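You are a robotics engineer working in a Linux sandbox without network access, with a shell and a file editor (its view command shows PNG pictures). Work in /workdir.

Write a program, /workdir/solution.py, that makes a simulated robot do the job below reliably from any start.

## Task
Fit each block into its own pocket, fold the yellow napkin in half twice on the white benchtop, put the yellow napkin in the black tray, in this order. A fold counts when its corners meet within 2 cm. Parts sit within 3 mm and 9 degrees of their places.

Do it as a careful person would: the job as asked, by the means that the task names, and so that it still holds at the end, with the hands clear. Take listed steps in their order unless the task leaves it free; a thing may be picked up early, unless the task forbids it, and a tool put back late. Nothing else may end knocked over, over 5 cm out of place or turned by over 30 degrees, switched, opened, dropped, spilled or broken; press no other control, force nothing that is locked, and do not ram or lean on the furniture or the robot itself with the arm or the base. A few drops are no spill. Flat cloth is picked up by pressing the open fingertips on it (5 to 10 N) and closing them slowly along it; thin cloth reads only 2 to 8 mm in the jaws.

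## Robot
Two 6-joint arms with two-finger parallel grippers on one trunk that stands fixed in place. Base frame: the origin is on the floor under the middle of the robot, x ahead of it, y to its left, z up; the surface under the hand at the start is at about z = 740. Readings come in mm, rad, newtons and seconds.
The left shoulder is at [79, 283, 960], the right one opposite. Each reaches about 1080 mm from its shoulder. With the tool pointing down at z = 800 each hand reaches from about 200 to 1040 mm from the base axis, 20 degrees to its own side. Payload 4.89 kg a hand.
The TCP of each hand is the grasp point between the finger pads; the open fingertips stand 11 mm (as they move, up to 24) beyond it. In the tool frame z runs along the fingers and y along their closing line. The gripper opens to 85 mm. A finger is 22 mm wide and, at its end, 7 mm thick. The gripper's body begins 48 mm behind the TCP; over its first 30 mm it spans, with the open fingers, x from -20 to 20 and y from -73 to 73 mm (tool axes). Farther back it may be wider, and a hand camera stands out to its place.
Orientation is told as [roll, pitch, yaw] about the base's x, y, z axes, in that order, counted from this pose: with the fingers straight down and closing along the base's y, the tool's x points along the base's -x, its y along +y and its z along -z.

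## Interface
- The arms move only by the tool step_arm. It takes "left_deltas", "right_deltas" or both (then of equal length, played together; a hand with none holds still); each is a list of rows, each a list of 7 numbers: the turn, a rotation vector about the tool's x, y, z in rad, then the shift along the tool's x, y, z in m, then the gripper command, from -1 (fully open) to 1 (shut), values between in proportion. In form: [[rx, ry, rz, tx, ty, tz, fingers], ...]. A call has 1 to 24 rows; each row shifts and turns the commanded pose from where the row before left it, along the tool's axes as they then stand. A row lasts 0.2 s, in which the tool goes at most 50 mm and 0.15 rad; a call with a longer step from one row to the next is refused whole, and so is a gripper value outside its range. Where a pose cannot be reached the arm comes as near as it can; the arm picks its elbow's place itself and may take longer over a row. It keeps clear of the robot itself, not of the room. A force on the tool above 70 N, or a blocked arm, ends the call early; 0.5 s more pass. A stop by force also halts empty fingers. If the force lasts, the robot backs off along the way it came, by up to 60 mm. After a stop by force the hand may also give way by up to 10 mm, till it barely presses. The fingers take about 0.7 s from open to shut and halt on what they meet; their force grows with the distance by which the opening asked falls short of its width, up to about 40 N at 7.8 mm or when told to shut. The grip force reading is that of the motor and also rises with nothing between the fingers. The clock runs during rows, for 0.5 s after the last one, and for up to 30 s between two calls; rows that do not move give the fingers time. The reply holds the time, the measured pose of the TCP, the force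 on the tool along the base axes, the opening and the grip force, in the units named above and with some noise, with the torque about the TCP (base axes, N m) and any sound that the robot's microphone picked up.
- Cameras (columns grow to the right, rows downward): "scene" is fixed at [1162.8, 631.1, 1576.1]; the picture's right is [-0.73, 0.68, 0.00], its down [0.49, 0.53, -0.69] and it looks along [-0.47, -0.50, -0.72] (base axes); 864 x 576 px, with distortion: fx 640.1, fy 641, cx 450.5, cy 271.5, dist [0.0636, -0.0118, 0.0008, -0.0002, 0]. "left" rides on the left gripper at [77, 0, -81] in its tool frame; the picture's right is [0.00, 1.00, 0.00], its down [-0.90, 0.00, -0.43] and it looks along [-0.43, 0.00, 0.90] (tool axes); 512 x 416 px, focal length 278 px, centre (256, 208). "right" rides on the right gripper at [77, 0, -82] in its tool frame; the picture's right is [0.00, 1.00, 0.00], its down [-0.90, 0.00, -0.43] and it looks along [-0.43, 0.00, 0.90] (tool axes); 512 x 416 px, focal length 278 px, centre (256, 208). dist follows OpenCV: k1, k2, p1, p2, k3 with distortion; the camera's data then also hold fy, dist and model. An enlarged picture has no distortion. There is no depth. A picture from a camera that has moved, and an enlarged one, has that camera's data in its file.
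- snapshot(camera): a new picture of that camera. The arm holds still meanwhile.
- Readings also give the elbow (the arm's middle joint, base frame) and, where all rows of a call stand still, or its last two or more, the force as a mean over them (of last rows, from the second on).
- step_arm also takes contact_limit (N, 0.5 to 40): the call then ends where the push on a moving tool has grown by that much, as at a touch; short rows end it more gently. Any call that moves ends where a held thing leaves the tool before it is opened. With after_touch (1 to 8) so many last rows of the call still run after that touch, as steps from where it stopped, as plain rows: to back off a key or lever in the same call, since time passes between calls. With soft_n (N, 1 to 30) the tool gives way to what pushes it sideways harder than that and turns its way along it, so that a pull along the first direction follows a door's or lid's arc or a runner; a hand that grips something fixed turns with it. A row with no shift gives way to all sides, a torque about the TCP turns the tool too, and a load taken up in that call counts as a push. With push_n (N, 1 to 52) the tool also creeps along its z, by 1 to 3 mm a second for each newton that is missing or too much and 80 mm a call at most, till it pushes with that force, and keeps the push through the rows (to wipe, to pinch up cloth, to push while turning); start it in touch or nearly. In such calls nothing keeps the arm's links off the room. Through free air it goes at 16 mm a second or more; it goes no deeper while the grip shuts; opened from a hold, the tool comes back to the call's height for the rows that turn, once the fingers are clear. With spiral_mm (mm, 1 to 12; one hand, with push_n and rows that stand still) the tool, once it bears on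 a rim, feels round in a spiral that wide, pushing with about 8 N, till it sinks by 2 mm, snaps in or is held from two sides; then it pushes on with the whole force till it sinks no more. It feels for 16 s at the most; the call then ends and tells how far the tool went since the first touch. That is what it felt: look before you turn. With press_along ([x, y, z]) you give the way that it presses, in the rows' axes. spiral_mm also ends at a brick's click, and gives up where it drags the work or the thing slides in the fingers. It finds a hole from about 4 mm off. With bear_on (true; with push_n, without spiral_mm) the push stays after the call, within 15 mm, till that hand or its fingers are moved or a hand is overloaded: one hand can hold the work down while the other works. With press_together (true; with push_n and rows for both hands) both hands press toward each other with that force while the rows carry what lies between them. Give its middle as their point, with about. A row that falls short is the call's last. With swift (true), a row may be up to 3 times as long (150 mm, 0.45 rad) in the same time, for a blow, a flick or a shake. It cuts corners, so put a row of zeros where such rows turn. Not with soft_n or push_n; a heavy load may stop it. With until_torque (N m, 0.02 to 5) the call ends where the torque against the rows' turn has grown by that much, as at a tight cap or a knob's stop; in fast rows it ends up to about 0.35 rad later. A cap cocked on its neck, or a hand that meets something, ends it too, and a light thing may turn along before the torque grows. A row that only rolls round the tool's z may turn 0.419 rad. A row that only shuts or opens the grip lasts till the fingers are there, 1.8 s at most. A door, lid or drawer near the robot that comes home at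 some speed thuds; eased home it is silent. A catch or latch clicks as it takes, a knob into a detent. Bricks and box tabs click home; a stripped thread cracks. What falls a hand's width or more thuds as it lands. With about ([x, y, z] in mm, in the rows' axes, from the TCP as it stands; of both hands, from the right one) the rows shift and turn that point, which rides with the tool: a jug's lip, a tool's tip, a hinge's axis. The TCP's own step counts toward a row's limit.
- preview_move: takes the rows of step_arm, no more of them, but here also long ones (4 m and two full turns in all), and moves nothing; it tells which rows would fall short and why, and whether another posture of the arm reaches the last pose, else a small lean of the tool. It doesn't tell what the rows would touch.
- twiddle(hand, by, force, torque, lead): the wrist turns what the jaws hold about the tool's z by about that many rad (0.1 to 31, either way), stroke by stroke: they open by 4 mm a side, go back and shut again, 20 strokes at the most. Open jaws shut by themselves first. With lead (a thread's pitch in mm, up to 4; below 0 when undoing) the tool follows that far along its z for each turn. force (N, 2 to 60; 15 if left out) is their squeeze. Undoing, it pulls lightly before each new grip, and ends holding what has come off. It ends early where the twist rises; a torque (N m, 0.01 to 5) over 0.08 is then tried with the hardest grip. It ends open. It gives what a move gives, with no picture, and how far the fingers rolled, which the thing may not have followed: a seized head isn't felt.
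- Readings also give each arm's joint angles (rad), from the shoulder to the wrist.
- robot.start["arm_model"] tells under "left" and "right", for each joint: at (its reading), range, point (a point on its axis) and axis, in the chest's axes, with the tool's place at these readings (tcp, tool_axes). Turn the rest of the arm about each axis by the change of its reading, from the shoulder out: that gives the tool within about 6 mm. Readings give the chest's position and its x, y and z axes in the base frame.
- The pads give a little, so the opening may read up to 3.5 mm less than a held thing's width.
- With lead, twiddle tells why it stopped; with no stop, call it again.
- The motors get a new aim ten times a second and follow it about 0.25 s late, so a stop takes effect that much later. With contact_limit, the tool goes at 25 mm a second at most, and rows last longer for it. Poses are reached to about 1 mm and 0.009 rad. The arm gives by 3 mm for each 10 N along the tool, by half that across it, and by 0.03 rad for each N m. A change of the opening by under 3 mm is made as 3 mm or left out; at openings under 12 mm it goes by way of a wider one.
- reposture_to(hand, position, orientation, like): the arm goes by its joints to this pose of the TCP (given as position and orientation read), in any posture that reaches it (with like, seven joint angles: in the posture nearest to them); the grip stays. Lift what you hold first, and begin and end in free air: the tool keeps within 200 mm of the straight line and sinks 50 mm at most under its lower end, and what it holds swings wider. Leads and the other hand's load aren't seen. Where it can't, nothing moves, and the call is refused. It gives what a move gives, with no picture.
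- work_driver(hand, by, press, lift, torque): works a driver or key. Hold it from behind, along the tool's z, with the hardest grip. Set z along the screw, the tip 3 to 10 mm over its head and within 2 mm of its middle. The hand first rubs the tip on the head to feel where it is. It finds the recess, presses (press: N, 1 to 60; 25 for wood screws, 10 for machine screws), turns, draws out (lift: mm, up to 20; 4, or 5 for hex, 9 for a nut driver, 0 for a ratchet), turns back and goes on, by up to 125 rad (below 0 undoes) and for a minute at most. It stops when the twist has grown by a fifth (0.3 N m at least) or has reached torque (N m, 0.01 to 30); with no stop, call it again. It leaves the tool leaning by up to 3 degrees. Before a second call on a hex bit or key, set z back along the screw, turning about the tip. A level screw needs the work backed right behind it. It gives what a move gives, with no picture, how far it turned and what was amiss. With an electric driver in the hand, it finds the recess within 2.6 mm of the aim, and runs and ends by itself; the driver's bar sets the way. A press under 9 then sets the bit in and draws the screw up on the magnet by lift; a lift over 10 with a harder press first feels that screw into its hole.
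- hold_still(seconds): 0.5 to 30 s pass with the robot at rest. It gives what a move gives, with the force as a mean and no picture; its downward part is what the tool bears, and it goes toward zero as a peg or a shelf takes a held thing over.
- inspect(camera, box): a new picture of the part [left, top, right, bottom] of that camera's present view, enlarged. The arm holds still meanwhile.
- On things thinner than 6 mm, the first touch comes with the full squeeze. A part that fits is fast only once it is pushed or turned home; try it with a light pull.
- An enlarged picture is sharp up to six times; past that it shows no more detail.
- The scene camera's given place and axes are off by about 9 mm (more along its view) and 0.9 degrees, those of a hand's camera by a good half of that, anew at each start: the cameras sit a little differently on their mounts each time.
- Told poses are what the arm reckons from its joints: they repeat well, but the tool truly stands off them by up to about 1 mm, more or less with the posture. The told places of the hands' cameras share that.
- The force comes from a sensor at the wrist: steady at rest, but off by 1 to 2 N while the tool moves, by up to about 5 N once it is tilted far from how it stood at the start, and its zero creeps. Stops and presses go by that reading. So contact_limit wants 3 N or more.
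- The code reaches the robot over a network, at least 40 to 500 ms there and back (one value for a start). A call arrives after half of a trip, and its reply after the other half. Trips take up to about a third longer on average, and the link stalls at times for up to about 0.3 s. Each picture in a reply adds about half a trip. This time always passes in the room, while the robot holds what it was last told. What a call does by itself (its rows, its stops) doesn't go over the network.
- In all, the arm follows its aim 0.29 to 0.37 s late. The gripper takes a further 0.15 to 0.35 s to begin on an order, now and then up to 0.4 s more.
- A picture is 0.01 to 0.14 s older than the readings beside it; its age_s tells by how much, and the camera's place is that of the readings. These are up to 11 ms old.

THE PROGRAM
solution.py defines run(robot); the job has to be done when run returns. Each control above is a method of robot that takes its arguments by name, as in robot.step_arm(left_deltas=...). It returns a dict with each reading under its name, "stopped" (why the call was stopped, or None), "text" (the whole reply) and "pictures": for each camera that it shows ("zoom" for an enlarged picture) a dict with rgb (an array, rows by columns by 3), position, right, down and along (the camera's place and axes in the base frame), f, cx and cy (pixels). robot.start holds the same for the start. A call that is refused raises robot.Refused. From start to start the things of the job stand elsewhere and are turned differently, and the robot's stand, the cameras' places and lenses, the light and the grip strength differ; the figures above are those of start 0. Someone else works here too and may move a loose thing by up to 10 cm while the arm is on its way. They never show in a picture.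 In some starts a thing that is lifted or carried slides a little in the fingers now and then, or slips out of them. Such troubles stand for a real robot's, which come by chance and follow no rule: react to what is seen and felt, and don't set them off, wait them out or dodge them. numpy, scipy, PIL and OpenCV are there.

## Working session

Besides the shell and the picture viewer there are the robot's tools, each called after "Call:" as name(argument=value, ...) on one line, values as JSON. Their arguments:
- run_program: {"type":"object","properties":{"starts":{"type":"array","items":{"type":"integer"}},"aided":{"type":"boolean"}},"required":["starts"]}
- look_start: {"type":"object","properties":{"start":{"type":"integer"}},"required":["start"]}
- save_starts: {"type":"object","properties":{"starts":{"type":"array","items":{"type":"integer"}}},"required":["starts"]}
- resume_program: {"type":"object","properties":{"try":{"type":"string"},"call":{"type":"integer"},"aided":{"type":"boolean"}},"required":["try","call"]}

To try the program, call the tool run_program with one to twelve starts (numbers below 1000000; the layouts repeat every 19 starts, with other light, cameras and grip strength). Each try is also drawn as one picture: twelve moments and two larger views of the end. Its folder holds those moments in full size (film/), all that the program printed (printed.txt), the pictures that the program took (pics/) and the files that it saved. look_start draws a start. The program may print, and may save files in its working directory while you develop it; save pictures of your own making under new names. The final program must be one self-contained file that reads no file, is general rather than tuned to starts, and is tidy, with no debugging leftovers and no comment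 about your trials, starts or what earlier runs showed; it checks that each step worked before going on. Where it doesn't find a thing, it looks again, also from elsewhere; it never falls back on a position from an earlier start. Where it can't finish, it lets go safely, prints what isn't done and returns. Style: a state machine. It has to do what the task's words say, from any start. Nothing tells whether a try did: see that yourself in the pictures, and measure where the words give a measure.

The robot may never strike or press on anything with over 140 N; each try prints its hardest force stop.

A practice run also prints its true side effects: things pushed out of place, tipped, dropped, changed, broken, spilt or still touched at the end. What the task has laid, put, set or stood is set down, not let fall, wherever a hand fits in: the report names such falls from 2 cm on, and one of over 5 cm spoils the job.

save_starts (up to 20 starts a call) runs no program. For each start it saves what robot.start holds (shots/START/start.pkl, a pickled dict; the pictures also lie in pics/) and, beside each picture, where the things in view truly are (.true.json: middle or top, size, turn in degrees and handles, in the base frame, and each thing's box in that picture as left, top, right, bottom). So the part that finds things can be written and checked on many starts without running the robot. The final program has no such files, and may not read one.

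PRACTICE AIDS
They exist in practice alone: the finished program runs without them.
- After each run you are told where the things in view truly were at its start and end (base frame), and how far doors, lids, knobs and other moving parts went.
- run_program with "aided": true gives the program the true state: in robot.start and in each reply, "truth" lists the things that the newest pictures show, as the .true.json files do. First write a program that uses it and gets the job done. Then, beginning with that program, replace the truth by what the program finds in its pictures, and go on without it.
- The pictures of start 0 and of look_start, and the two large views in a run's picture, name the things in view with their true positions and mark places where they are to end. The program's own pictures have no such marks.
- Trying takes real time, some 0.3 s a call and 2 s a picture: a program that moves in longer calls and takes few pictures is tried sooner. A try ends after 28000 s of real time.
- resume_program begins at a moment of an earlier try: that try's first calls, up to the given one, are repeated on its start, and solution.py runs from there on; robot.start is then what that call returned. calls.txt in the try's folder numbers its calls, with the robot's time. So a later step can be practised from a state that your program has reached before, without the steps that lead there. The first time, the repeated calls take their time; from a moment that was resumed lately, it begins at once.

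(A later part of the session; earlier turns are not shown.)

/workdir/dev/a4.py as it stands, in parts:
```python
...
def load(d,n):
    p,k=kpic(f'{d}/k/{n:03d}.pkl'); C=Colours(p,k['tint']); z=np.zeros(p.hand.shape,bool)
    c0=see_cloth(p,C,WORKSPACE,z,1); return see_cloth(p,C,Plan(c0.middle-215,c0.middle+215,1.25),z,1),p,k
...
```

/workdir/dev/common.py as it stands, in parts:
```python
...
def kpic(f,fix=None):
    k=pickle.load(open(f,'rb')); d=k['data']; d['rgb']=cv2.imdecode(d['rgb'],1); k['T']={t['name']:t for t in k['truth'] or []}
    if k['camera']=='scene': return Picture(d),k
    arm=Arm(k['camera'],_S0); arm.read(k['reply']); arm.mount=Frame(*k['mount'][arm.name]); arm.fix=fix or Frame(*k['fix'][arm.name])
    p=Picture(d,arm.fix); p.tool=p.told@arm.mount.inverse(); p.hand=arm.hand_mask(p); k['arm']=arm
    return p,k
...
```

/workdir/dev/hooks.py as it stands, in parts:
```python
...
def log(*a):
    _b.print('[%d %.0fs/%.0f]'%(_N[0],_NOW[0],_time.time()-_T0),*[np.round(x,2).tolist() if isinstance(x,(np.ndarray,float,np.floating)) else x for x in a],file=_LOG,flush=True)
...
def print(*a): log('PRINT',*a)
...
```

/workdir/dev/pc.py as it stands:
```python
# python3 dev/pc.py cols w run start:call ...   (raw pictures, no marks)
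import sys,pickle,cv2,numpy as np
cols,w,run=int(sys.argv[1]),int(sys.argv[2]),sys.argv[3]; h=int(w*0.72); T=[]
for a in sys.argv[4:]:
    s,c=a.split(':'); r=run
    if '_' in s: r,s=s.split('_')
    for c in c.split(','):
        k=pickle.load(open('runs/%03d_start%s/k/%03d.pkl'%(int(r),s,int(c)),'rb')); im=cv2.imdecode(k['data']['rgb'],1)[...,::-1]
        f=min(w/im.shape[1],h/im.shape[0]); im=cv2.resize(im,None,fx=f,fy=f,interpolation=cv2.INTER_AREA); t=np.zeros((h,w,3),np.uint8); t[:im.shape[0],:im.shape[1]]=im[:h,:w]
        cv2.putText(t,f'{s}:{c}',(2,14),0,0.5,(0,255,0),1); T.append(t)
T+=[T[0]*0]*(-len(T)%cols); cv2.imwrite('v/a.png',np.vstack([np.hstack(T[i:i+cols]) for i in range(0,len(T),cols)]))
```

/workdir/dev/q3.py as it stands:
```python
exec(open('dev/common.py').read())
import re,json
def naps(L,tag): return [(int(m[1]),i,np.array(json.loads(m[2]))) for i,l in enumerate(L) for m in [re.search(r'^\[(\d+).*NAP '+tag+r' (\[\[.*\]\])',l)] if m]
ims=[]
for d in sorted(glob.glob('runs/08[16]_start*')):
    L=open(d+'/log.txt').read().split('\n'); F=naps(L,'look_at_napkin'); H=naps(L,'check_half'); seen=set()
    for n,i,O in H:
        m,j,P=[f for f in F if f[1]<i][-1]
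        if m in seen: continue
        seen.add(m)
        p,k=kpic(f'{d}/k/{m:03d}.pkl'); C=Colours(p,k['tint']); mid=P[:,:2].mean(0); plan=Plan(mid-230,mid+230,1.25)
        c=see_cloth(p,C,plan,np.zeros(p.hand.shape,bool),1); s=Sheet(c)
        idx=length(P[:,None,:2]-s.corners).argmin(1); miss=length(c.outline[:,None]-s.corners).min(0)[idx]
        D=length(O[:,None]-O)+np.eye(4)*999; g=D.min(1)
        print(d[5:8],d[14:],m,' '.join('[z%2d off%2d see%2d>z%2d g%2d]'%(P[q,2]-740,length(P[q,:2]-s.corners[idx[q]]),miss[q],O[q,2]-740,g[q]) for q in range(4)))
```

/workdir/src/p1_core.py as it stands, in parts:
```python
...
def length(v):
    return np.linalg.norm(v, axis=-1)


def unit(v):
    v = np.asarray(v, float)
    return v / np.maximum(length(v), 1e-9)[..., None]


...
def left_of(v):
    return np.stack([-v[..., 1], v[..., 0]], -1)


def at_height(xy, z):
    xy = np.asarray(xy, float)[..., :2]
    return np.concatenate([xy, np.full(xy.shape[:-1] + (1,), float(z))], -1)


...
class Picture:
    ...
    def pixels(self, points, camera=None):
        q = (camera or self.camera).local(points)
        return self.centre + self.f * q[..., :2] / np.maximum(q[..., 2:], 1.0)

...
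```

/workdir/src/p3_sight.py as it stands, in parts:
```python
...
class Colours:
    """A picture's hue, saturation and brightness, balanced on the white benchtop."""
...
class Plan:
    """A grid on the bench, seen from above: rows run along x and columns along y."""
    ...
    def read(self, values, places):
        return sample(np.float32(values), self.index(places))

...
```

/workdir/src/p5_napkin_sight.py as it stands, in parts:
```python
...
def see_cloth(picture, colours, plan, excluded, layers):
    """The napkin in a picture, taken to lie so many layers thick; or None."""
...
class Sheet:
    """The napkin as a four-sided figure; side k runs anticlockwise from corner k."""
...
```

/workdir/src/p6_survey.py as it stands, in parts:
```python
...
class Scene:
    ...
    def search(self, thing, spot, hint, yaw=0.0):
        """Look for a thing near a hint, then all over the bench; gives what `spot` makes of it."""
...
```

View /workdir/v/a.png

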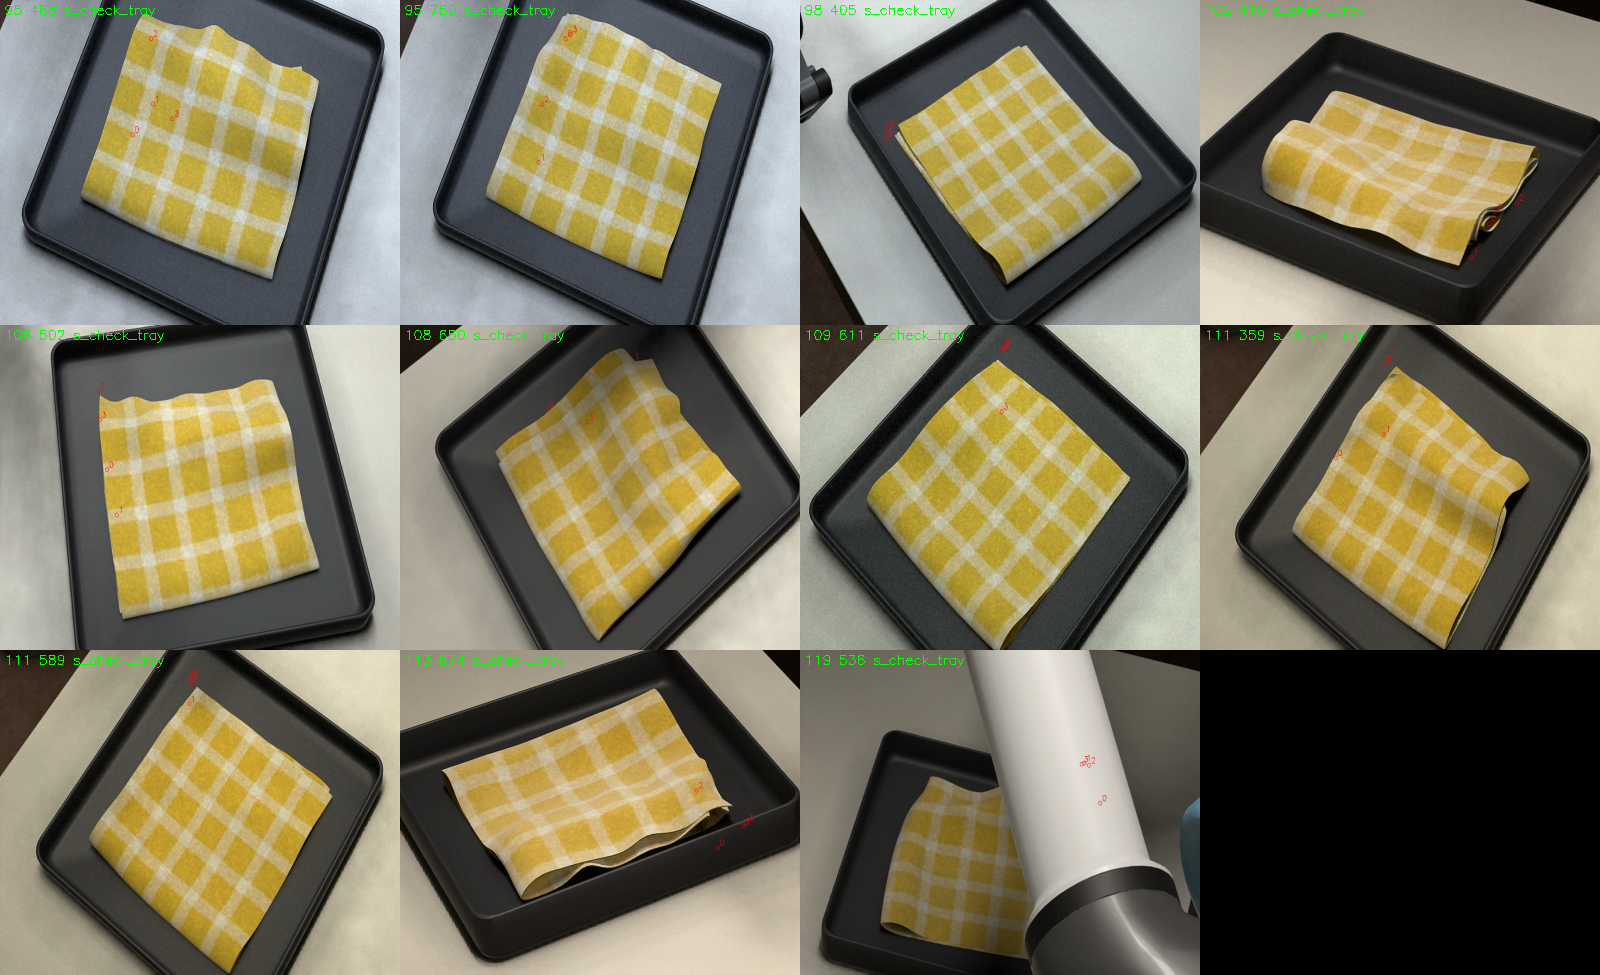

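```bash
cd /workdir && python3 dev/q3.py; cat dev/common.py
```

```text
081 76 731 [z 1 off 2 see 9>z 1 g 1] [z 1 off 3 see 1>z 2 g 1] [z 1 off 2 see 2>z 2 g 1] [z 5 off 5 see 2>z 1 g 1]
081 77 279 [z 1 off 4 see 9>z 1 g 3] [z 1 off 3 see 2>z 4 g 3] [z 3 off 3 see 0>z 4 g 5] [z 1 off 3 see 0>z 1 g 5]
081 78 373 [z 4 off 4 see 8>z 1 g 9] [z 1 off21 see13>z 1 g 9] [z 5 off 4 see 3>z 6 g10] [z15 off16 see 9>z 1 g10]
081 78 575 [z 1 off21 see25>z13 g14] [z17 off22 see11>z16 g16] [z 1 off48 see49>z 4 g16] [z 1 off67 see 1>z 9 g14]
081 78 716 [z 1 off 9 see 6>z 7 g31] [z15 off 5 see 3>z 1 g12] [z 1 off 6 see 5>z 1 g12] [z 1 off22 see13>z 2 g31]
081 81 563 [z 1 off 3 see 9>z 1 g 9] [z11 off17 see 9>z 1 g10] [z 1 off 4 see 3>z 2 g10] [z 3 off 4 see 1>z 3 g 9]
081 81 656 [z 1 off 2 see 8>z 1 g 6] [z16 off27 see17>z 1 g 4] [z 1 off 2 see 4>z 1 g 4] [z 4 off 4 see 0>z 6 g 6]
081 82 455 [z34 off21 see 1>z 1 g13] [z 5 off 3 see 3>z 8 g11] [z 1 off 0 see 3>z 6 g11] [z 3 off 1 see 0>z 5 g13]
081 82 651 [z 1 off 1 see 5>z 3 g 9] [z 1 off17 see19>z 1 g 6] [z 1 off 2 see 5>z 6 g 6] [z 5 off 2 see 2>z 9 g 9]
081 82 815 [z 1 off21 see 0>z 3 g14] [z 6 off24 see 0>z 1 g 9] [z 1 off 3 see 5>z 2 g 9] [z 1 off 1 see 3>z 1 g14]
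081 83 308 [z 1 off46 see47>z 1 g 9] [z 1 off 7 see 8>z 3 g 8] [z 1 off25 see26>z 3 g 8] [z 4 off53 see 0>z 1 g 9]
081 83 597 [z 9 off 5 see 6>z 1 g 3] [z 1 off 2 see 1>z 2 g 3] [z 7 off20 see21>z 7 g 9] [z 1 off47 see 1>z 6 g 9]
081 83 801 [z 6 off338 see 6>z 1 g 6] [z 3 off 6 see 6>z 3 g 6] [z 4 off 7 see 8>z 6 g 8] [z 1 off152 see89>z 7 g 8]
081 84 367 [z 1 off 1 see 6>z 1 g 5] [z 1 off 6 see 3>z 1 g 5] [z 4 off 3 see 1>z 1 g 7] [z 5 off 1 see 1>z 5 g 7]
081 84 696 [z 1 off 9 see 8>z 1 g 7] [z11 off 2 see 1>z 1 g 7] [z 1 off 1 see 4>z 4 g 9] [z 2 off 6 see 5>z 3 g 9]
081 86 494 [z 1 off 4 see12>z 1 g 3] [z 9 off35 see34>z10 g 9] [z 1 off54 see 1>z 4 g 9] [z 1 off36 see37>z 1 g 3]
081 87 409 [z 1 off 4 see 6>z 1 g 3] [z 3 off 7 see 2>z 1 g 9] [z 1 off 6 see 6>z 2 g 9] [z 1 off 1 see 1>z 2 g 3]
081 87 654 [z 1 off 4 see 1>z 2 g 3] [z 5 off 1 see 2>z 1 g 3] [z 1 off 3 see 2>z 1 g 6] [z 5 off 4 see 2>z 5 g 6]
081 89 701 [z 1 off 1 see 7>z 4 g 4] [z 4 off 3 see 0>z 1 g 9] [z 9 off 1 see 1>z10 g 9] [z 1 off 2 see 2>z 4 g 4]
081 94 426 [z 1 off 4 see 9>z 2 g 7] [z 1 off 4 see 2>z 1 g 7] [z 2 off 2 see 1>z 1 g 5] [z 1 off11 see 9>z 2 g 5]
086 100 351 [z 1 off57 see 0>z 2 g16] [z 1 off 2 see 1>z 4 g 7] [z 1 off35 see35>z 3 g 7] [z 7 off71 see 8>z 1 g16]
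086 100 459 [z 1 off 3 see 6>z 1 g 5] [z 1 off 3 see 1>z 4 g 4] [z 1 off 6 see 4>z 4 g 4] [z 7 off 4 see 1>z 1 g 5]
086 100 677 [z 5 off 3 see 5>z 1 g13] [z 9 off14 see10>z 1 g 7] [z 2 off 3 see 3>z 6 g 7] [z14 off 3 see 0>z14 g13]
086 102 307 [z 1 off 2 see 8>z 1 g 5] [z 1 off333 see 8>z 1 g 5] [z 4 off190 see131>z 1 g17] [z13 off 3 see 6>z17 g17]
086 106 414 [z 2 off 6 see 7>z 6 g 5] [z 1 off17 see11>z 1 g 5] [z11 off 3 see 1>z 1 g 4] [z 1 off 5 see 2>z 4 g 4]
086 106 623 [z 1 off 4 see 9>z 8 g21] [z 1 off21 see13>z 7 g21] [z 6 off 4 see 0>z 1 g12] [z 6 off 1 see 1>z 9 g12]
086 108 386 [z 1 off 4 see11>z 2 g 5] [z 1 off 3 see 1>z 2 g 1] [z 4 off 7 see 0>z 1 g 1] [z 7 off 2 see 2>z 1 g 5]
086 108 537 [z 1 off14 see 4>z 1 g 3] [z 1 off 1 see 2>z 1 g14] [z 1 off 3 see 6>z 1 g14] [z 1 off 3 see 3>z 2 g 3]
086 109 247 [z 1 off 3 see 7>z 1 g20] [z 1 off 4 see 1>z 1 g 3] [z 1 off 9 see 6>z 1 g 3] [z 1 off18 see11>z 2 g20]
086 109 526 [z 1 off13 see 2>z15 g16] [z 1 off 6 see 2>z 2 g 1] [z 3 off 2 see 2>z 1 g 1] [z 1 off14 see11>z 6 g16]
086 111 258 [z13 off 8 see 8>z 1 g13] [z11 off 6 see 3>z12 g13] [z17 off 4 see 1>z18 g17] [z10 off 9 see 6>z 1 g17]
086 111 491 [z 2 off 6 see 7>z 1 g12] [z12 off14 see 9>z 1 g15] [z 3 off 5 see 4>z14 g15] [z10 off 2 see 0>z11 g12]
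086 113 400 [z 1 off 5 see 7>z 5 g 3] [z 1 off 3 see 1>z 1 g 3] [z 4 off 2 see 3>z 1 g 3] [z 1 off 4 see 0>z 4 g 3]
086 113 589 [z 4 off 8 see11>z 9 g13] [z 9 off 5 see 5>z10 g11] [z 1 off 3 see 2>z 1 g11] [z 8 off 2 see 2>z 1 g13]
086 119 382 [z 8 off 0 see 7>z 1 g 3] [z 1 off 1 see 2>z 4 g 4] [z 1 off 2 see 6>z 5 g 4] [z 2 off 0 see 2>z 3 g 3]
086 95 369 [z 1 off21 see25>z11 g30] [z 1 off 2 see 0>z 2 g 8] [z 1 off 3 see 5>z 1 g 8] [z 1 off102 see28>z 8 g30]
086 95 649 [z 1 off 9 see 5>z 1 g 7] [z14 off61 see53>z12 g 8] [z 1 off12 see13>z11 g 8] [z 1 off 2 see 2>z 1 g 7]
086 98 307 [z 1 off 3 see 7>z 2 g 5] [z 5 off 2 see 1>z 7 g 6] [z 6 off 0 see 0>z 1 g 6] [z 1 off 2 see 1>z 1 g 5]
import json,pickle,glob,sys,os,time
for _f in sorted(glob.glob('/workdir/src/p*.py')): exec(compile(open(_f).read(),_f,'exec'))
def start(i):
    T={}
    for c in ['left','right','scene']:
        for t in json.load(open(f'/workdir/shots/{i}/pics/000_{c}.true.json'))['things']: T[t['name']]=t
    return pickle.load(open(f'/workdir/shots/{i}/start.pkl','rb')),T
def tblock(sh,t):
    R=turn(np.radians(t['yaw'])); c=(sh.section.max(0)+sh.section.min(0))/2
    return Frame(np.array(t['centre'])-R@at_height(c,0),R)
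def tboard(t): return Frame(at_height(t['centre'],760),turn(np.radians(t['yaw'])))
_S0=start(0)[0]
def kpic(f,fix=None):
    k=pickle.load(open(f,'rb')); d=k['data']; d['rgb']=cv2.imdecode(d['rgb'],1); k['T']={t['name']:t for t in k['truth'] or []}
    if k['camera']=='scene': return Picture(d),k
    arm=Arm(k['camera'],_S0); arm.read(k['reply']); arm.mount=Frame(*k['mount'][arm.name]); arm.fix=fix or Frame(*k['fix'][arm.name])
    p=Picture(d,arm.fix); p.tool=p.told@arm.mount.inverse(); p.hand=arm.hand_mask(p); k['arm']=arm
    return p,k
def sheet(ims,cols,out='/workdir/v/a.png',w=512):
    h=int(w*ims[0].shape[0]/ims[0].shape[1])
    ims=[cv2.resize(np.ascontiguousarray(i[...,::-1]),(w,h),interpolation=cv2.INTER_AREA) for i in ims]
    while len(ims)%cols: ims.append(ims[0]*0)
    cv2.imwrite(out,np.vstack([np.hstack(ims[i:i+cols]) for i in range(0,len(ims),cols)]))
def text(im,s,y=16): cv2.putText(im,s,(4,y),0,.5,(0,255,0),1); return im
```

```bash
cd /workdir && cat > dev/q4.py <<'E'
exec(open('dev/common.py').read())
import re,json
def naps(L,tag): return [(int(m[1]),i,np.array(json.loads(m[2]))) for i,l in enumerate(L) for m in [re.search(r'^\[(\d+).*NAP '+tag+r' (\[\[.*\]\])',l)] if m]
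rows=[]
for d in sorted(glob.glob('runs/08[16]_start*')):
    L=open(d+'/log.txt').read().split('\n'); F=naps(L,'look_at_napkin')
    for m,j,P in F:
        p,k=kpic(f'{d}/k/{m:03d}.pkl')
        if not re.search(r'CLOTH area 0.9',L[j+1]): continue
        C=Colours(p,k['tint']); mid=P[:,:2].mean(0); plan=Plan(mid-230,mid+230,1.25)
        c=see_cloth(p,C,plan,p.hand,1); s=Sheet(c)
        if not c.whole or length(s.sides).min()<300: continue
        idx=length(P[:,None,:2]-s.corners).argmin(1); miss=length(c.outline[:,None]-s.corners).min(0)[idx]
        for q in range(4):
            cn=s.corners[idx[q]]; a=unit(s.sides[idx[q]]); b=left_of(a)
            g=np.arange(-15,50,0.5); pl=cn+g[None,:,None]*a+g[:,None,None]*b
            px=p.pixels(at_height(pl.reshape(-1,2),743)).reshape(len(g),len(g),2).astype('f')
            im=cv2.remap(p.rgb,px[...,0],px[...,1],cv2.INTER_CUBIC)
            rows.append((d[5:8]+'_'+d[14:],m,q,P[q,2]-740,length(P[q,:2]-cn),miss[q],im))
pickle.dump(rows,open('/tmp/corners.pkl','wb')); print(len(rows))
E
python3 dev/q4.py; cat > dev/q5.py <<'E'
import pickle,cv2,numpy as np,sys
R=pickle.load(open('/tmp/corners.pkl','rb'))
bad=[r for r in R if r[4]>=13 and r[4]<40]; good=[r for r in R if r[4]<8]
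print(len(R),len(bad),len(good),len([r for r in R if r[3]>=10 and r[4]<13]))
seen=set();B=[]
for r in bad:
    key=(r[0],r[2],r[1]//70)
    if key not in seen: seen.add(key); B.append(r)
sel=B[:36]+sorted(good,key=lambda r:-r[5])[:24:2]+[r for r in R if r[3]>=12 and r[4]<13][:24:2]
T=[]
for r in sel:
    im=np.ascontiguousarray(r[6][...,::-1]); im=np.uint8(np.clip(im*(235/np.percentile(im,99)),0,255))
    cv2.putText(im,'%s %d c%d'%(r[0][4:],r[1],r[2]),(2,10),0,.35,(255,0,0),1); cv2.putText(im,'z%d o%d s%d'%r[3:6],(2,22),0,.35,(0,0,255),1); T.append(im)
T+=[T[0]*0]*(-len(T)%12); cv2.imwrite('v/a.png',np.vstack([np.hstack(T[i:i+12]) for i in range(0,len(T),12)]))
E
python3 dev/q5.py
```

```text
348
348 50 249 32
```

View /workdir/v/a.png

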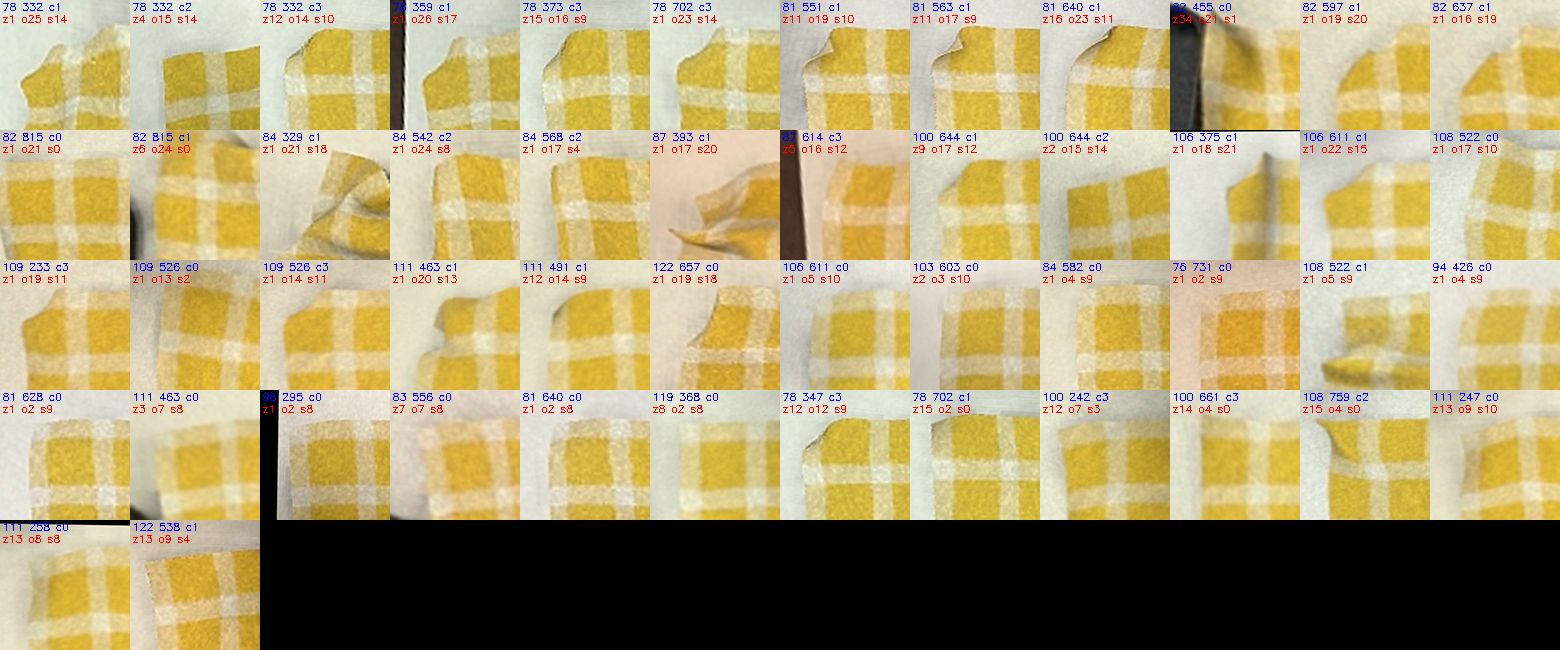

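```bash
cd /workdir && cat > dev/q6.py <<'E'
exec(open('dev/common.py').read())
import re,json
def naps(L,tag): return [(int(m[1]),i,np.array(json.loads(m[2]))) for i,l in enumerate(L) for m in [re.search(r'^\[(\d+).*NAP '+tag+r' (\[\[.*\]\])',l)] if m]
for d in sorted(glob.glob('runs/08[16]_start*')+glob.glob('runs/075_start*')):
    L=open(d+'/log.txt').read().split('\n'); F=naps(L,'look_at_napkin'); H=naps(L,'check_half'); seen=set()
    for n,i,O in H:
        m,j,P=[f for f in F if f[1]<i][-1]
        if m in seen: continue
        seen.add(m)
        pl=[l for l in L[j:i] if 'PINCH line' in l][0]; a,b=[np.array(json.loads(x)) for x in re.findall(r"'[lr]', (\[[^\]]*\])",pl)]
        bottom=(P[:,:2]-a)@left_of(unit(b-a))>0
        D=length(O[:,None]-O)+np.eye(4)*999; g=D.min(1)
        X=P[:,:2]; sd=length(X-np.roll(X,-1,0)); short=680-sd-np.roll(sd,1)
        print(d[5:8],d[14:],m,re.search(r'line (\S+)',pl)[1],' '.join('[%s z%2d sh%3d>z%2d g%2d]'%('B' if bottom[q] else 'T',P[q,2]-740,short[q],O[q,2]-740,g[q]) for q in range(4)))
E
python3 dev/q6.py
```

```text
075 57 273 -0.00 [T z 1 sh 11>z 2 g 6] [T z 1 sh 12>z 2 g 9] [B z 6 sh 14>z 1 g 9] [B z 1 sh 13>z 1 g 6]
075 58 273 0.00 [B z 1 sh 18>z 1 g 4] [T z 1 sh 18>z 3 g 4] [T z 4 sh 13>z 4 g 8] [B z 1 sh 13>z 1 g 8]
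075 59 591 0.06 [B z 1 sh 17>z 2 g15] [B z 1 sh 19>z 1 g 8] [T z 4 sh 22>z 4 g 8] [T z10 sh 20>z12 g15]
075 61 485 0.07 [T z 3 sh 14>z 4 g 3] [B z 1 sh 14>z 4 g 3] [B z 1 sh 14>z 3 g 6] [T z 9 sh 14>z 9 g 6]
075 63 401 -0.03 [T z 1 sh  8>z 2 g 2] [T z 1 sh  7>z 3 g 3] [B z 5 sh 10>z 1 g 3] [B z 1 sh 11>z 1 g 2]
075 67 247 -0.13 [T z 1 sh  6>z 2 g 3] [T z 1 sh  5>z 3 g 2] [B z 3 sh 13>z 1 g 2] [B z 1 sh 13>z 1 g 3]
075 67 456 -0.00 [T z-1 sh 21>z 1 g 5] [B z13 sh 33>z 1 g 5] [B z 1 sh 31>z 5 g 7] [T z 4 sh 19>z 9 g 7]
075 69 398 -0.01 [T z 1 sh 21>z 2 g17] [B z 1 sh 21>z 1 g17] [B z 7 sh 12>z 1 g 9] [T z 2 sh 12>z 3 g 9]
075 70 442 0.03 [B z 5 sh 22>z 1 g 5] [T z 1 sh 20>z 3 g 5] [T z 2 sh 15>z 2 g 8] [B z 2 sh 17>z 1 g 8]
075 71 385 -0.01 [B z 1 sh 27>z 1 g 3] [T z 1 sh 17>z 2 g 3] [T z 3 sh 31>z10 g10] [B z 1 sh 41>z 8 g10]
075 73 451 -0.04 [B z 1 sh 16>z 4 g 9] [B z10 sh 20>z 1 g10] [T z 1 sh 16>z 2 g10] [T z-2 sh 12>z 5 g 9]
081 76 731 0.12 [B z 1 sh 17>z 1 g 1] [T z 1 sh 20>z 2 g 1] [T z 1 sh 26>z 2 g 1] [B z 5 sh 22>z 1 g 1]
081 77 279 -0.00 [B z 1 sh 20>z 1 g 3] [T z 1 sh 18>z 4 g 3] [T z 3 sh  7>z 4 g 5] [B z 1 sh  9>z 1 g 5]
081 78 373 -0.03 [B z 4 sh 50>z 1 g 9] [T z 1 sh 51>z 1 g 9] [T z 5 sh 45>z 6 g10] [B z15 sh 44>z 1 g10]
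081 78 575 -0.04 [T z 1 sh 32>z13 g14] [T z17 sh 23>z16 g16] [B z 1 sh 30>z 4 g16] [B z 1 sh 39>z 9 g14]
081 78 716 -0.06 [B z 1 sh 46>z 7 g31] [B z15 sh 23>z 1 g12] [T z 1 sh 42>z 1 g12] [T z 1 sh 65>z 2 g31]
081 81 563 -0.05 [B z 1 sh 38>z 1 g 9] [B z11 sh 55>z 1 g10] [T z 1 sh 32>z 2 g10] [T z 3 sh 16>z 3 g 9]
081 81 656 0.03 [B z 1 sh 26>z 1 g 6] [B z16 sh 57>z 1 g 4] [T z 1 sh 47>z 1 g 4] [T z 4 sh 16>z 6 g 6]
081 82 455 -0.13 [B z34 sh 47>z 1 g13] [B z 5 sh 48>z 8 g11] [T z 1 sh 25>z 6 g11] [T z 3 sh 24>z 5 g13]
081 82 651 0.04 [B z 1 sh 33>z 3 g 9] [B z 1 sh 39>z 1 g 6] [T z 1 sh 30>z 6 g 6] [T z 5 sh 24>z 9 g 9]
081 82 815 -0.01 [B z 1 sh 20>z 3 g14] [B z 6 sh 30>z 1 g 9] [T z 1 sh 23>z 2 g 9] [T z 1 sh 13>z 1 g14]
081 83 308 -0.03 [T z 1 sh 14>z 1 g 9] [T z 1 sh 15>z 3 g 8] [B z 1 sh 18>z 3 g 8] [B z 4 sh 17>z 1 g 9]
081 83 597 -0.03 [B z 9 sh 19>z 1 g 3] [T z 1 sh 11>z 2 g 3] [T z 7 sh 17>z 7 g 9] [B z 1 sh 25>z 6 g 9]
081 83 801 -0.06 [B z 6 sh 17>z 1 g 6] [T z 3 sh 12>z 3 g 6] [T z 4 sh 15>z 6 g 8] [B z 1 sh 20>z 7 g 8]
081 84 367 -0.00 [T z 1 sh  9>z 1 g 5] [B z 1 sh 10>z 1 g 5] [B z 4 sh 14>z 1 g 7] [T z 5 sh 13>z 5 g 7]
081 84 696 -0.05 [T z 1 sh 25>z 1 g 7] [B z11 sh 22>z 1 g 7] [B z 1 sh 26>z 4 g 9] [T z 2 sh 29>z 3 g 9]
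081 86 494 -0.09 [T z 1 sh 19>z 1 g 3] [T z 9 sh 26>z10 g 9] [B z 1 sh 18>z 4 g 9] [B z 1 sh 11>z 1 g 3]
081 87 409 0.00 [B z 1 sh 25>z 1 g 3] [B z 3 sh 17>z 1 g 9] [T z 1 sh 14>z 2 g 9] [T z 1 sh 22>z 2 g 3]
081 87 654 0.06 [T z 1 sh 17>z 2 g 3] [B z 5 sh 18>z 1 g 3] [B z 1 sh 21>z 1 g 6] [T z 5 sh 20>z 5 g 6]
081 89 701 -0.17 [B z 1 sh 15>z 4 g 4] [B z 4 sh 11>z 1 g 9] [T z 9 sh 14>z10 g 9] [T z 1 sh 19>z 4 g 4]
081 94 426 -0.04 [T z 1 sh 24>z 2 g 7] [B z 1 sh 18>z 1 g 7] [B z 2 sh 21>z 1 g 5] [T z 1 sh 27>z 2 g 5]
086 100 351 -0.04 [T z 1 sh 14>z 2 g16] [T z 1 sh 12>z 4 g 7] [B z 1 sh 11>z 3 g 7] [B z 7 sh 13>z 1 g16]
086 100 459 0.04 [T z 1 sh 19>z 1 g 5] [T z 1 sh 23>z 4 g 4] [B z 1 sh 19>z 4 g 4] [B z 7 sh 15>z 1 g 5]
086 100 677 -0.02 [B z 5 sh 29>z 1 g13] [B z 9 sh 43>z 1 g 7] [T z 2 sh 35>z 6 g 7] [T z14 sh 21>z14 g13]
086 102 307 -0.02 [T z 1 sh 17>z 1 g 5] [B z 1 sh 20>z 1 g 5] [B z 4 sh 30>z 1 g17] [T z13 sh 27>z17 g17]
086 106 414 0.01 [T z 2 sh 22>z 6 g 5] [B z 1 sh 37>z 1 g 5] [B z11 sh 30>z 1 g 4] [T z 1 sh 15>z 4 g 4]
086 106 623 0.04 [T z 1 sh 35>z 8 g21] [B z 1 sh 60>z 7 g21] [B z 6 sh 43>z 1 g12] [T z 6 sh 17>z 9 g12]
086 108 386 -0.02 [T z 1 sh 16>z 2 g 5] [T z 1 sh 19>z 2 g 1] [B z 4 sh 21>z 1 g 1] [B z 7 sh 18>z 1 g 5]
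086 108 537 0.06 [B z 1 sh 33>z 1 g 3] [B z 1 sh 15>z 1 g14] [T z 1 sh 15>z 1 g14] [T z 1 sh 33>z 2 g 3]
086 109 247 -0.09 [T z 1 sh 32>z 1 g20] [T z 1 sh 14>z 1 g 3] [B z 1 sh 33>z 1 g 3] [B z 1 sh 51>z 2 g20]
086 109 526 -0.08 [T z 1 sh 36>z15 g16] [T z 1 sh 28>z 2 g 1] [B z 3 sh 25>z 1 g 1] [B z 1 sh 33>z 6 g16]
086 111 258 -0.01 [B z13 sh 41>z 1 g13] [T z11 sh 30>z12 g13] [T z17 sh 27>z18 g17] [B z10 sh 38>z 1 g17]
086 111 491 -0.00 [B z 2 sh 36>z 1 g12] [B z12 sh 36>z 1 g15] [T z 3 sh 33>z14 g15] [T z10 sh 33>z11 g12]
086 113 400 -0.07 [T z 1 sh 21>z 5 g 3] [T z 1 sh 12>z 1 g 3] [B z 4 sh 14>z 1 g 3] [B z 1 sh 24>z 4 g 3]
086 113 589 0.08 [T z 4 sh 26>z 9 g13] [T z 9 sh 25>z10 g11] [B z 1 sh 20>z 1 g11] [B z 8 sh 21>z 1 g13]
086 119 382 0.10 [B z 8 sh 15>z 1 g 3] [B z 1 sh 26>z 4 g 4] [T z 1 sh 23>z 5 g 4] [T z 2 sh 13>z 3 g 3]
086 95 369 -0.10 [T z 1 sh 58>z11 g30] [T z 1 sh 29>z 2 g 8] [B z 1 sh 49>z 1 g 8] [B z 1 sh 78>z 8 g30]
086 95 649 -0.02 [B z 1 sh 37>z 1 g 7] [B z14 sh 45>z12 g 8] [T z 1 sh 41>z11 g 8] [T z 1 sh 33>z 1 g 7]
086 98 307 -0.02 [T z 1 sh 11>z 2 g 5] [T z 5 sh  8>z 7 g 6] [B z 6 sh  7>z 1 g 6] [B z 1 sh 10>z 1 g 5]
```

```bash
cd /workdir && python3 dev/pc.py 4 400 86 108:432,433 109:282,283 113:441,442 106:659,660 2>&1 | tail -3; for s in 108:432 109:282 113:441 106:659; do a=${s%:*}; n=${s#*:}; echo == $a; awk -v n=$n '{k=substr($1,2)+0} k>=n-17 && k<=n+1' runs/086_start$a/log.txt | grep -v "pic \|preview" | cut -c1-230 | grep "CLOTH\|NAP\|push_n\|FAR" | tail -8; done
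```

```text
== 108
[423 865s/1487]   step_arm 3 {'push_n': 9, 'press_along': [-0.0, -0.0, 1.0]} r p[484.9, -55.1, 755.4] a[-0.002, -0.004, -0.002] f[-1.6, -0.9, 8.3] t0.05 w77.6
[424 866s/1491]   step_arm 3 {'push_n': 9, 'press_along': [-0.0, -0.0, 1.0]} r p[485.0, -55.0, 755.6] a[-0.002, -0.004, -0.002] f[-1.9, -1.3, 8.6] t0.03 w77.3
[425 872s/1510]   step_arm 24 {'push_n': 9, 'press_along': [-0.0, -0.0, 1.0]} r p[558.7, -43.8, 754.9] a[-1.259, -0.002, 0.0] f[-0.8, -0.8, 8.7] t-0.04 w78.1
[426 875s/1520]   step_arm 12 {'push_n': 9, 'press_along': [-0.0, -0.0, 1.0]} r p[512.3, -56.4, 755.5] a[-1.616, 0.002, 0.005] f[2.5, -0.3, 8.7] t-0.25 w77.6
[432 886s/1531] NAP fold_twice [[675, 20, 742], [345, -9, 739], [344, -13, 738], [676, 26, 741]] open 0.48 top 761.0
[432 886s/1531] CLOTH area 0.44 sides [163, 295, 164, 336] misfit 27 hems [(332, 2), (285, 1), (167, 2), (107, 1)]
== 109
[267 447s/681] NAP check_half [[608, 45, 741], [602, -284, 741], [605, -286, 741], [620, 29, 742]] open 0.51 top 744.0
[267 447s/681] CLOTH area 0.47 sides [166, 334, 164, 330] misfit 5 hems [(337, 2), (320, 2), (165, 2), (160, 2)]
[274 463s/696]   step_arm 3 {'push_n': 9, 'press_along': [-0.0, -0.0, 1.0]} r p[686.1, -121.9, 754.6] a[-0.002, -0.002, -0.002] f[-0.4, 0.3, 6.2] t0.10 w77.2
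[275 468s/712]   step_arm 24 {'push_n': 9, 'press_along': [-0.0, -0.0, 1.0]} r p[758.3, -119.7, 754.1] a[-1.25, 0.003, -0.002] f[0.1, 0.1, 9.3] t0.01 w78.1
[276 471s/723]   step_arm 11 {'push_n': 9, 'press_along': [-0.0, -0.0, 1.0]} r p[712.2, -123.2, 754.1] a[-1.614, -0.0, 0.004] f[3.7, 0.6, 9.2] t-0.11 w78.1
[282 483s/733] NAP fold_twice [[882, -49, 741], [554, -57, 739], [552, -60, 738], [866, -60, 742]] open 0.5 top 759.0
[282 483s/733] CLOTH area 0.45 sides [168, 306, 162, 333] misfit 14 hems [(327, 2), (312, 2), (155, 2), (127, 1)]
== 113
[426 980s/1620] NAP check_half [[508, 139, 745], [504, -195, 741], [506, -198, 741], [506, 137, 744]] open 0.51 top 746.0
[426 980s/1620] CLOTH area 0.47 sides [164, 333, 163, 332] misfit 3 hems [(340, 2), (335, 2), (170, 2), (165, 2)]
[433 998s/1643]   step_arm 3 {'push_n': 9, 'press_along': [-0.0, -0.0, 1.0]} r p[587.8, -27.4, 755.7] a[-0.002, -0.004, -0.002] f[-1.3, -0.6, 7.7] t-0.11 w76.5
[434 1004s/1668]   step_arm 24 {'push_n': 9, 'press_along': [-0.0, -0.0, 1.0]} r p[662.6, -28.8, 755.3] a[-1.258, -0.0, 0.0] f[-0.2, -1.4, 9.7] t0.04 w76.8
[435 1008s/1678]   step_arm 11 {'push_n': 9, 'press_along': [-0.0, -0.0, 1.0]} r p[616.1, -29.3, 755.4] a[-1.621, -0.004, 0.004] f[1.3, -0.5, 10.7] t-0.18 w76.8
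[441 1020s/1691] NAP fold_twice [[777, 55, 745], [449, 0, 734], [447, -3, 733], [775, 57, 743]] open 0.46 top 764.0
[441 1020s/1691] CLOTH area 0.42 sides [138, 287, 173, 340] misfit 37 hems [(330, 2), (275, 2), (170, 2), (160, 2)]
== 106
[644 1556s/2787] NAP check_half [[610, 148, 748], [617, 128, 747], [614, -190, 741], [608, -183, 749]] open 0.5 top 754.0
[644 1556s/2787] CLOTH area 0.48 sides [340, 163, 330, 165] misfit 7 hems [(342, 2), (332, 2), (162, 2), (157, 2)]
[651 1576s/2809]   step_arm 3 {'push_n': 9, 'press_along': [-0.0, -0.0, 1.0]} r p[689.7, -15.7, 754.6] a[0.018, -0.007, 0.0] f[-0.9, 1.2, 9.3] t0.23 w78.0
[652 1582s/2829]   step_arm 24 {'push_n': 9, 'press_along': [-0.0, -0.0, 1.0]} r p[758.8, -16.3, 754.3] a[-1.339, -0.006, 0.0] f[-0.3, 1.1, 8.6] t0.05 w78.0
[653 1585s/2839]   step_arm 10 {'push_n': 9, 'press_along': [-0.0, -0.0, 1.0]} r p[712.2, -18.3, 754.9] a[-1.614, -0.009, 0.006] f[2.9, 0.0, 8.2] t-0.12 w77.5
[659 1598s/2854] NAP fold_twice [[871, 62, 746], [852, 54, 746], [543, 18, 731], [545, 27, 739]] open 0.46 top 770.0
[659 1598s/2854] CLOTH area 0.44 sides [168, 288, 164, 344] misfit 26 hems [(332, 1), (290, 2), (165, 2), (150, 1)]
```

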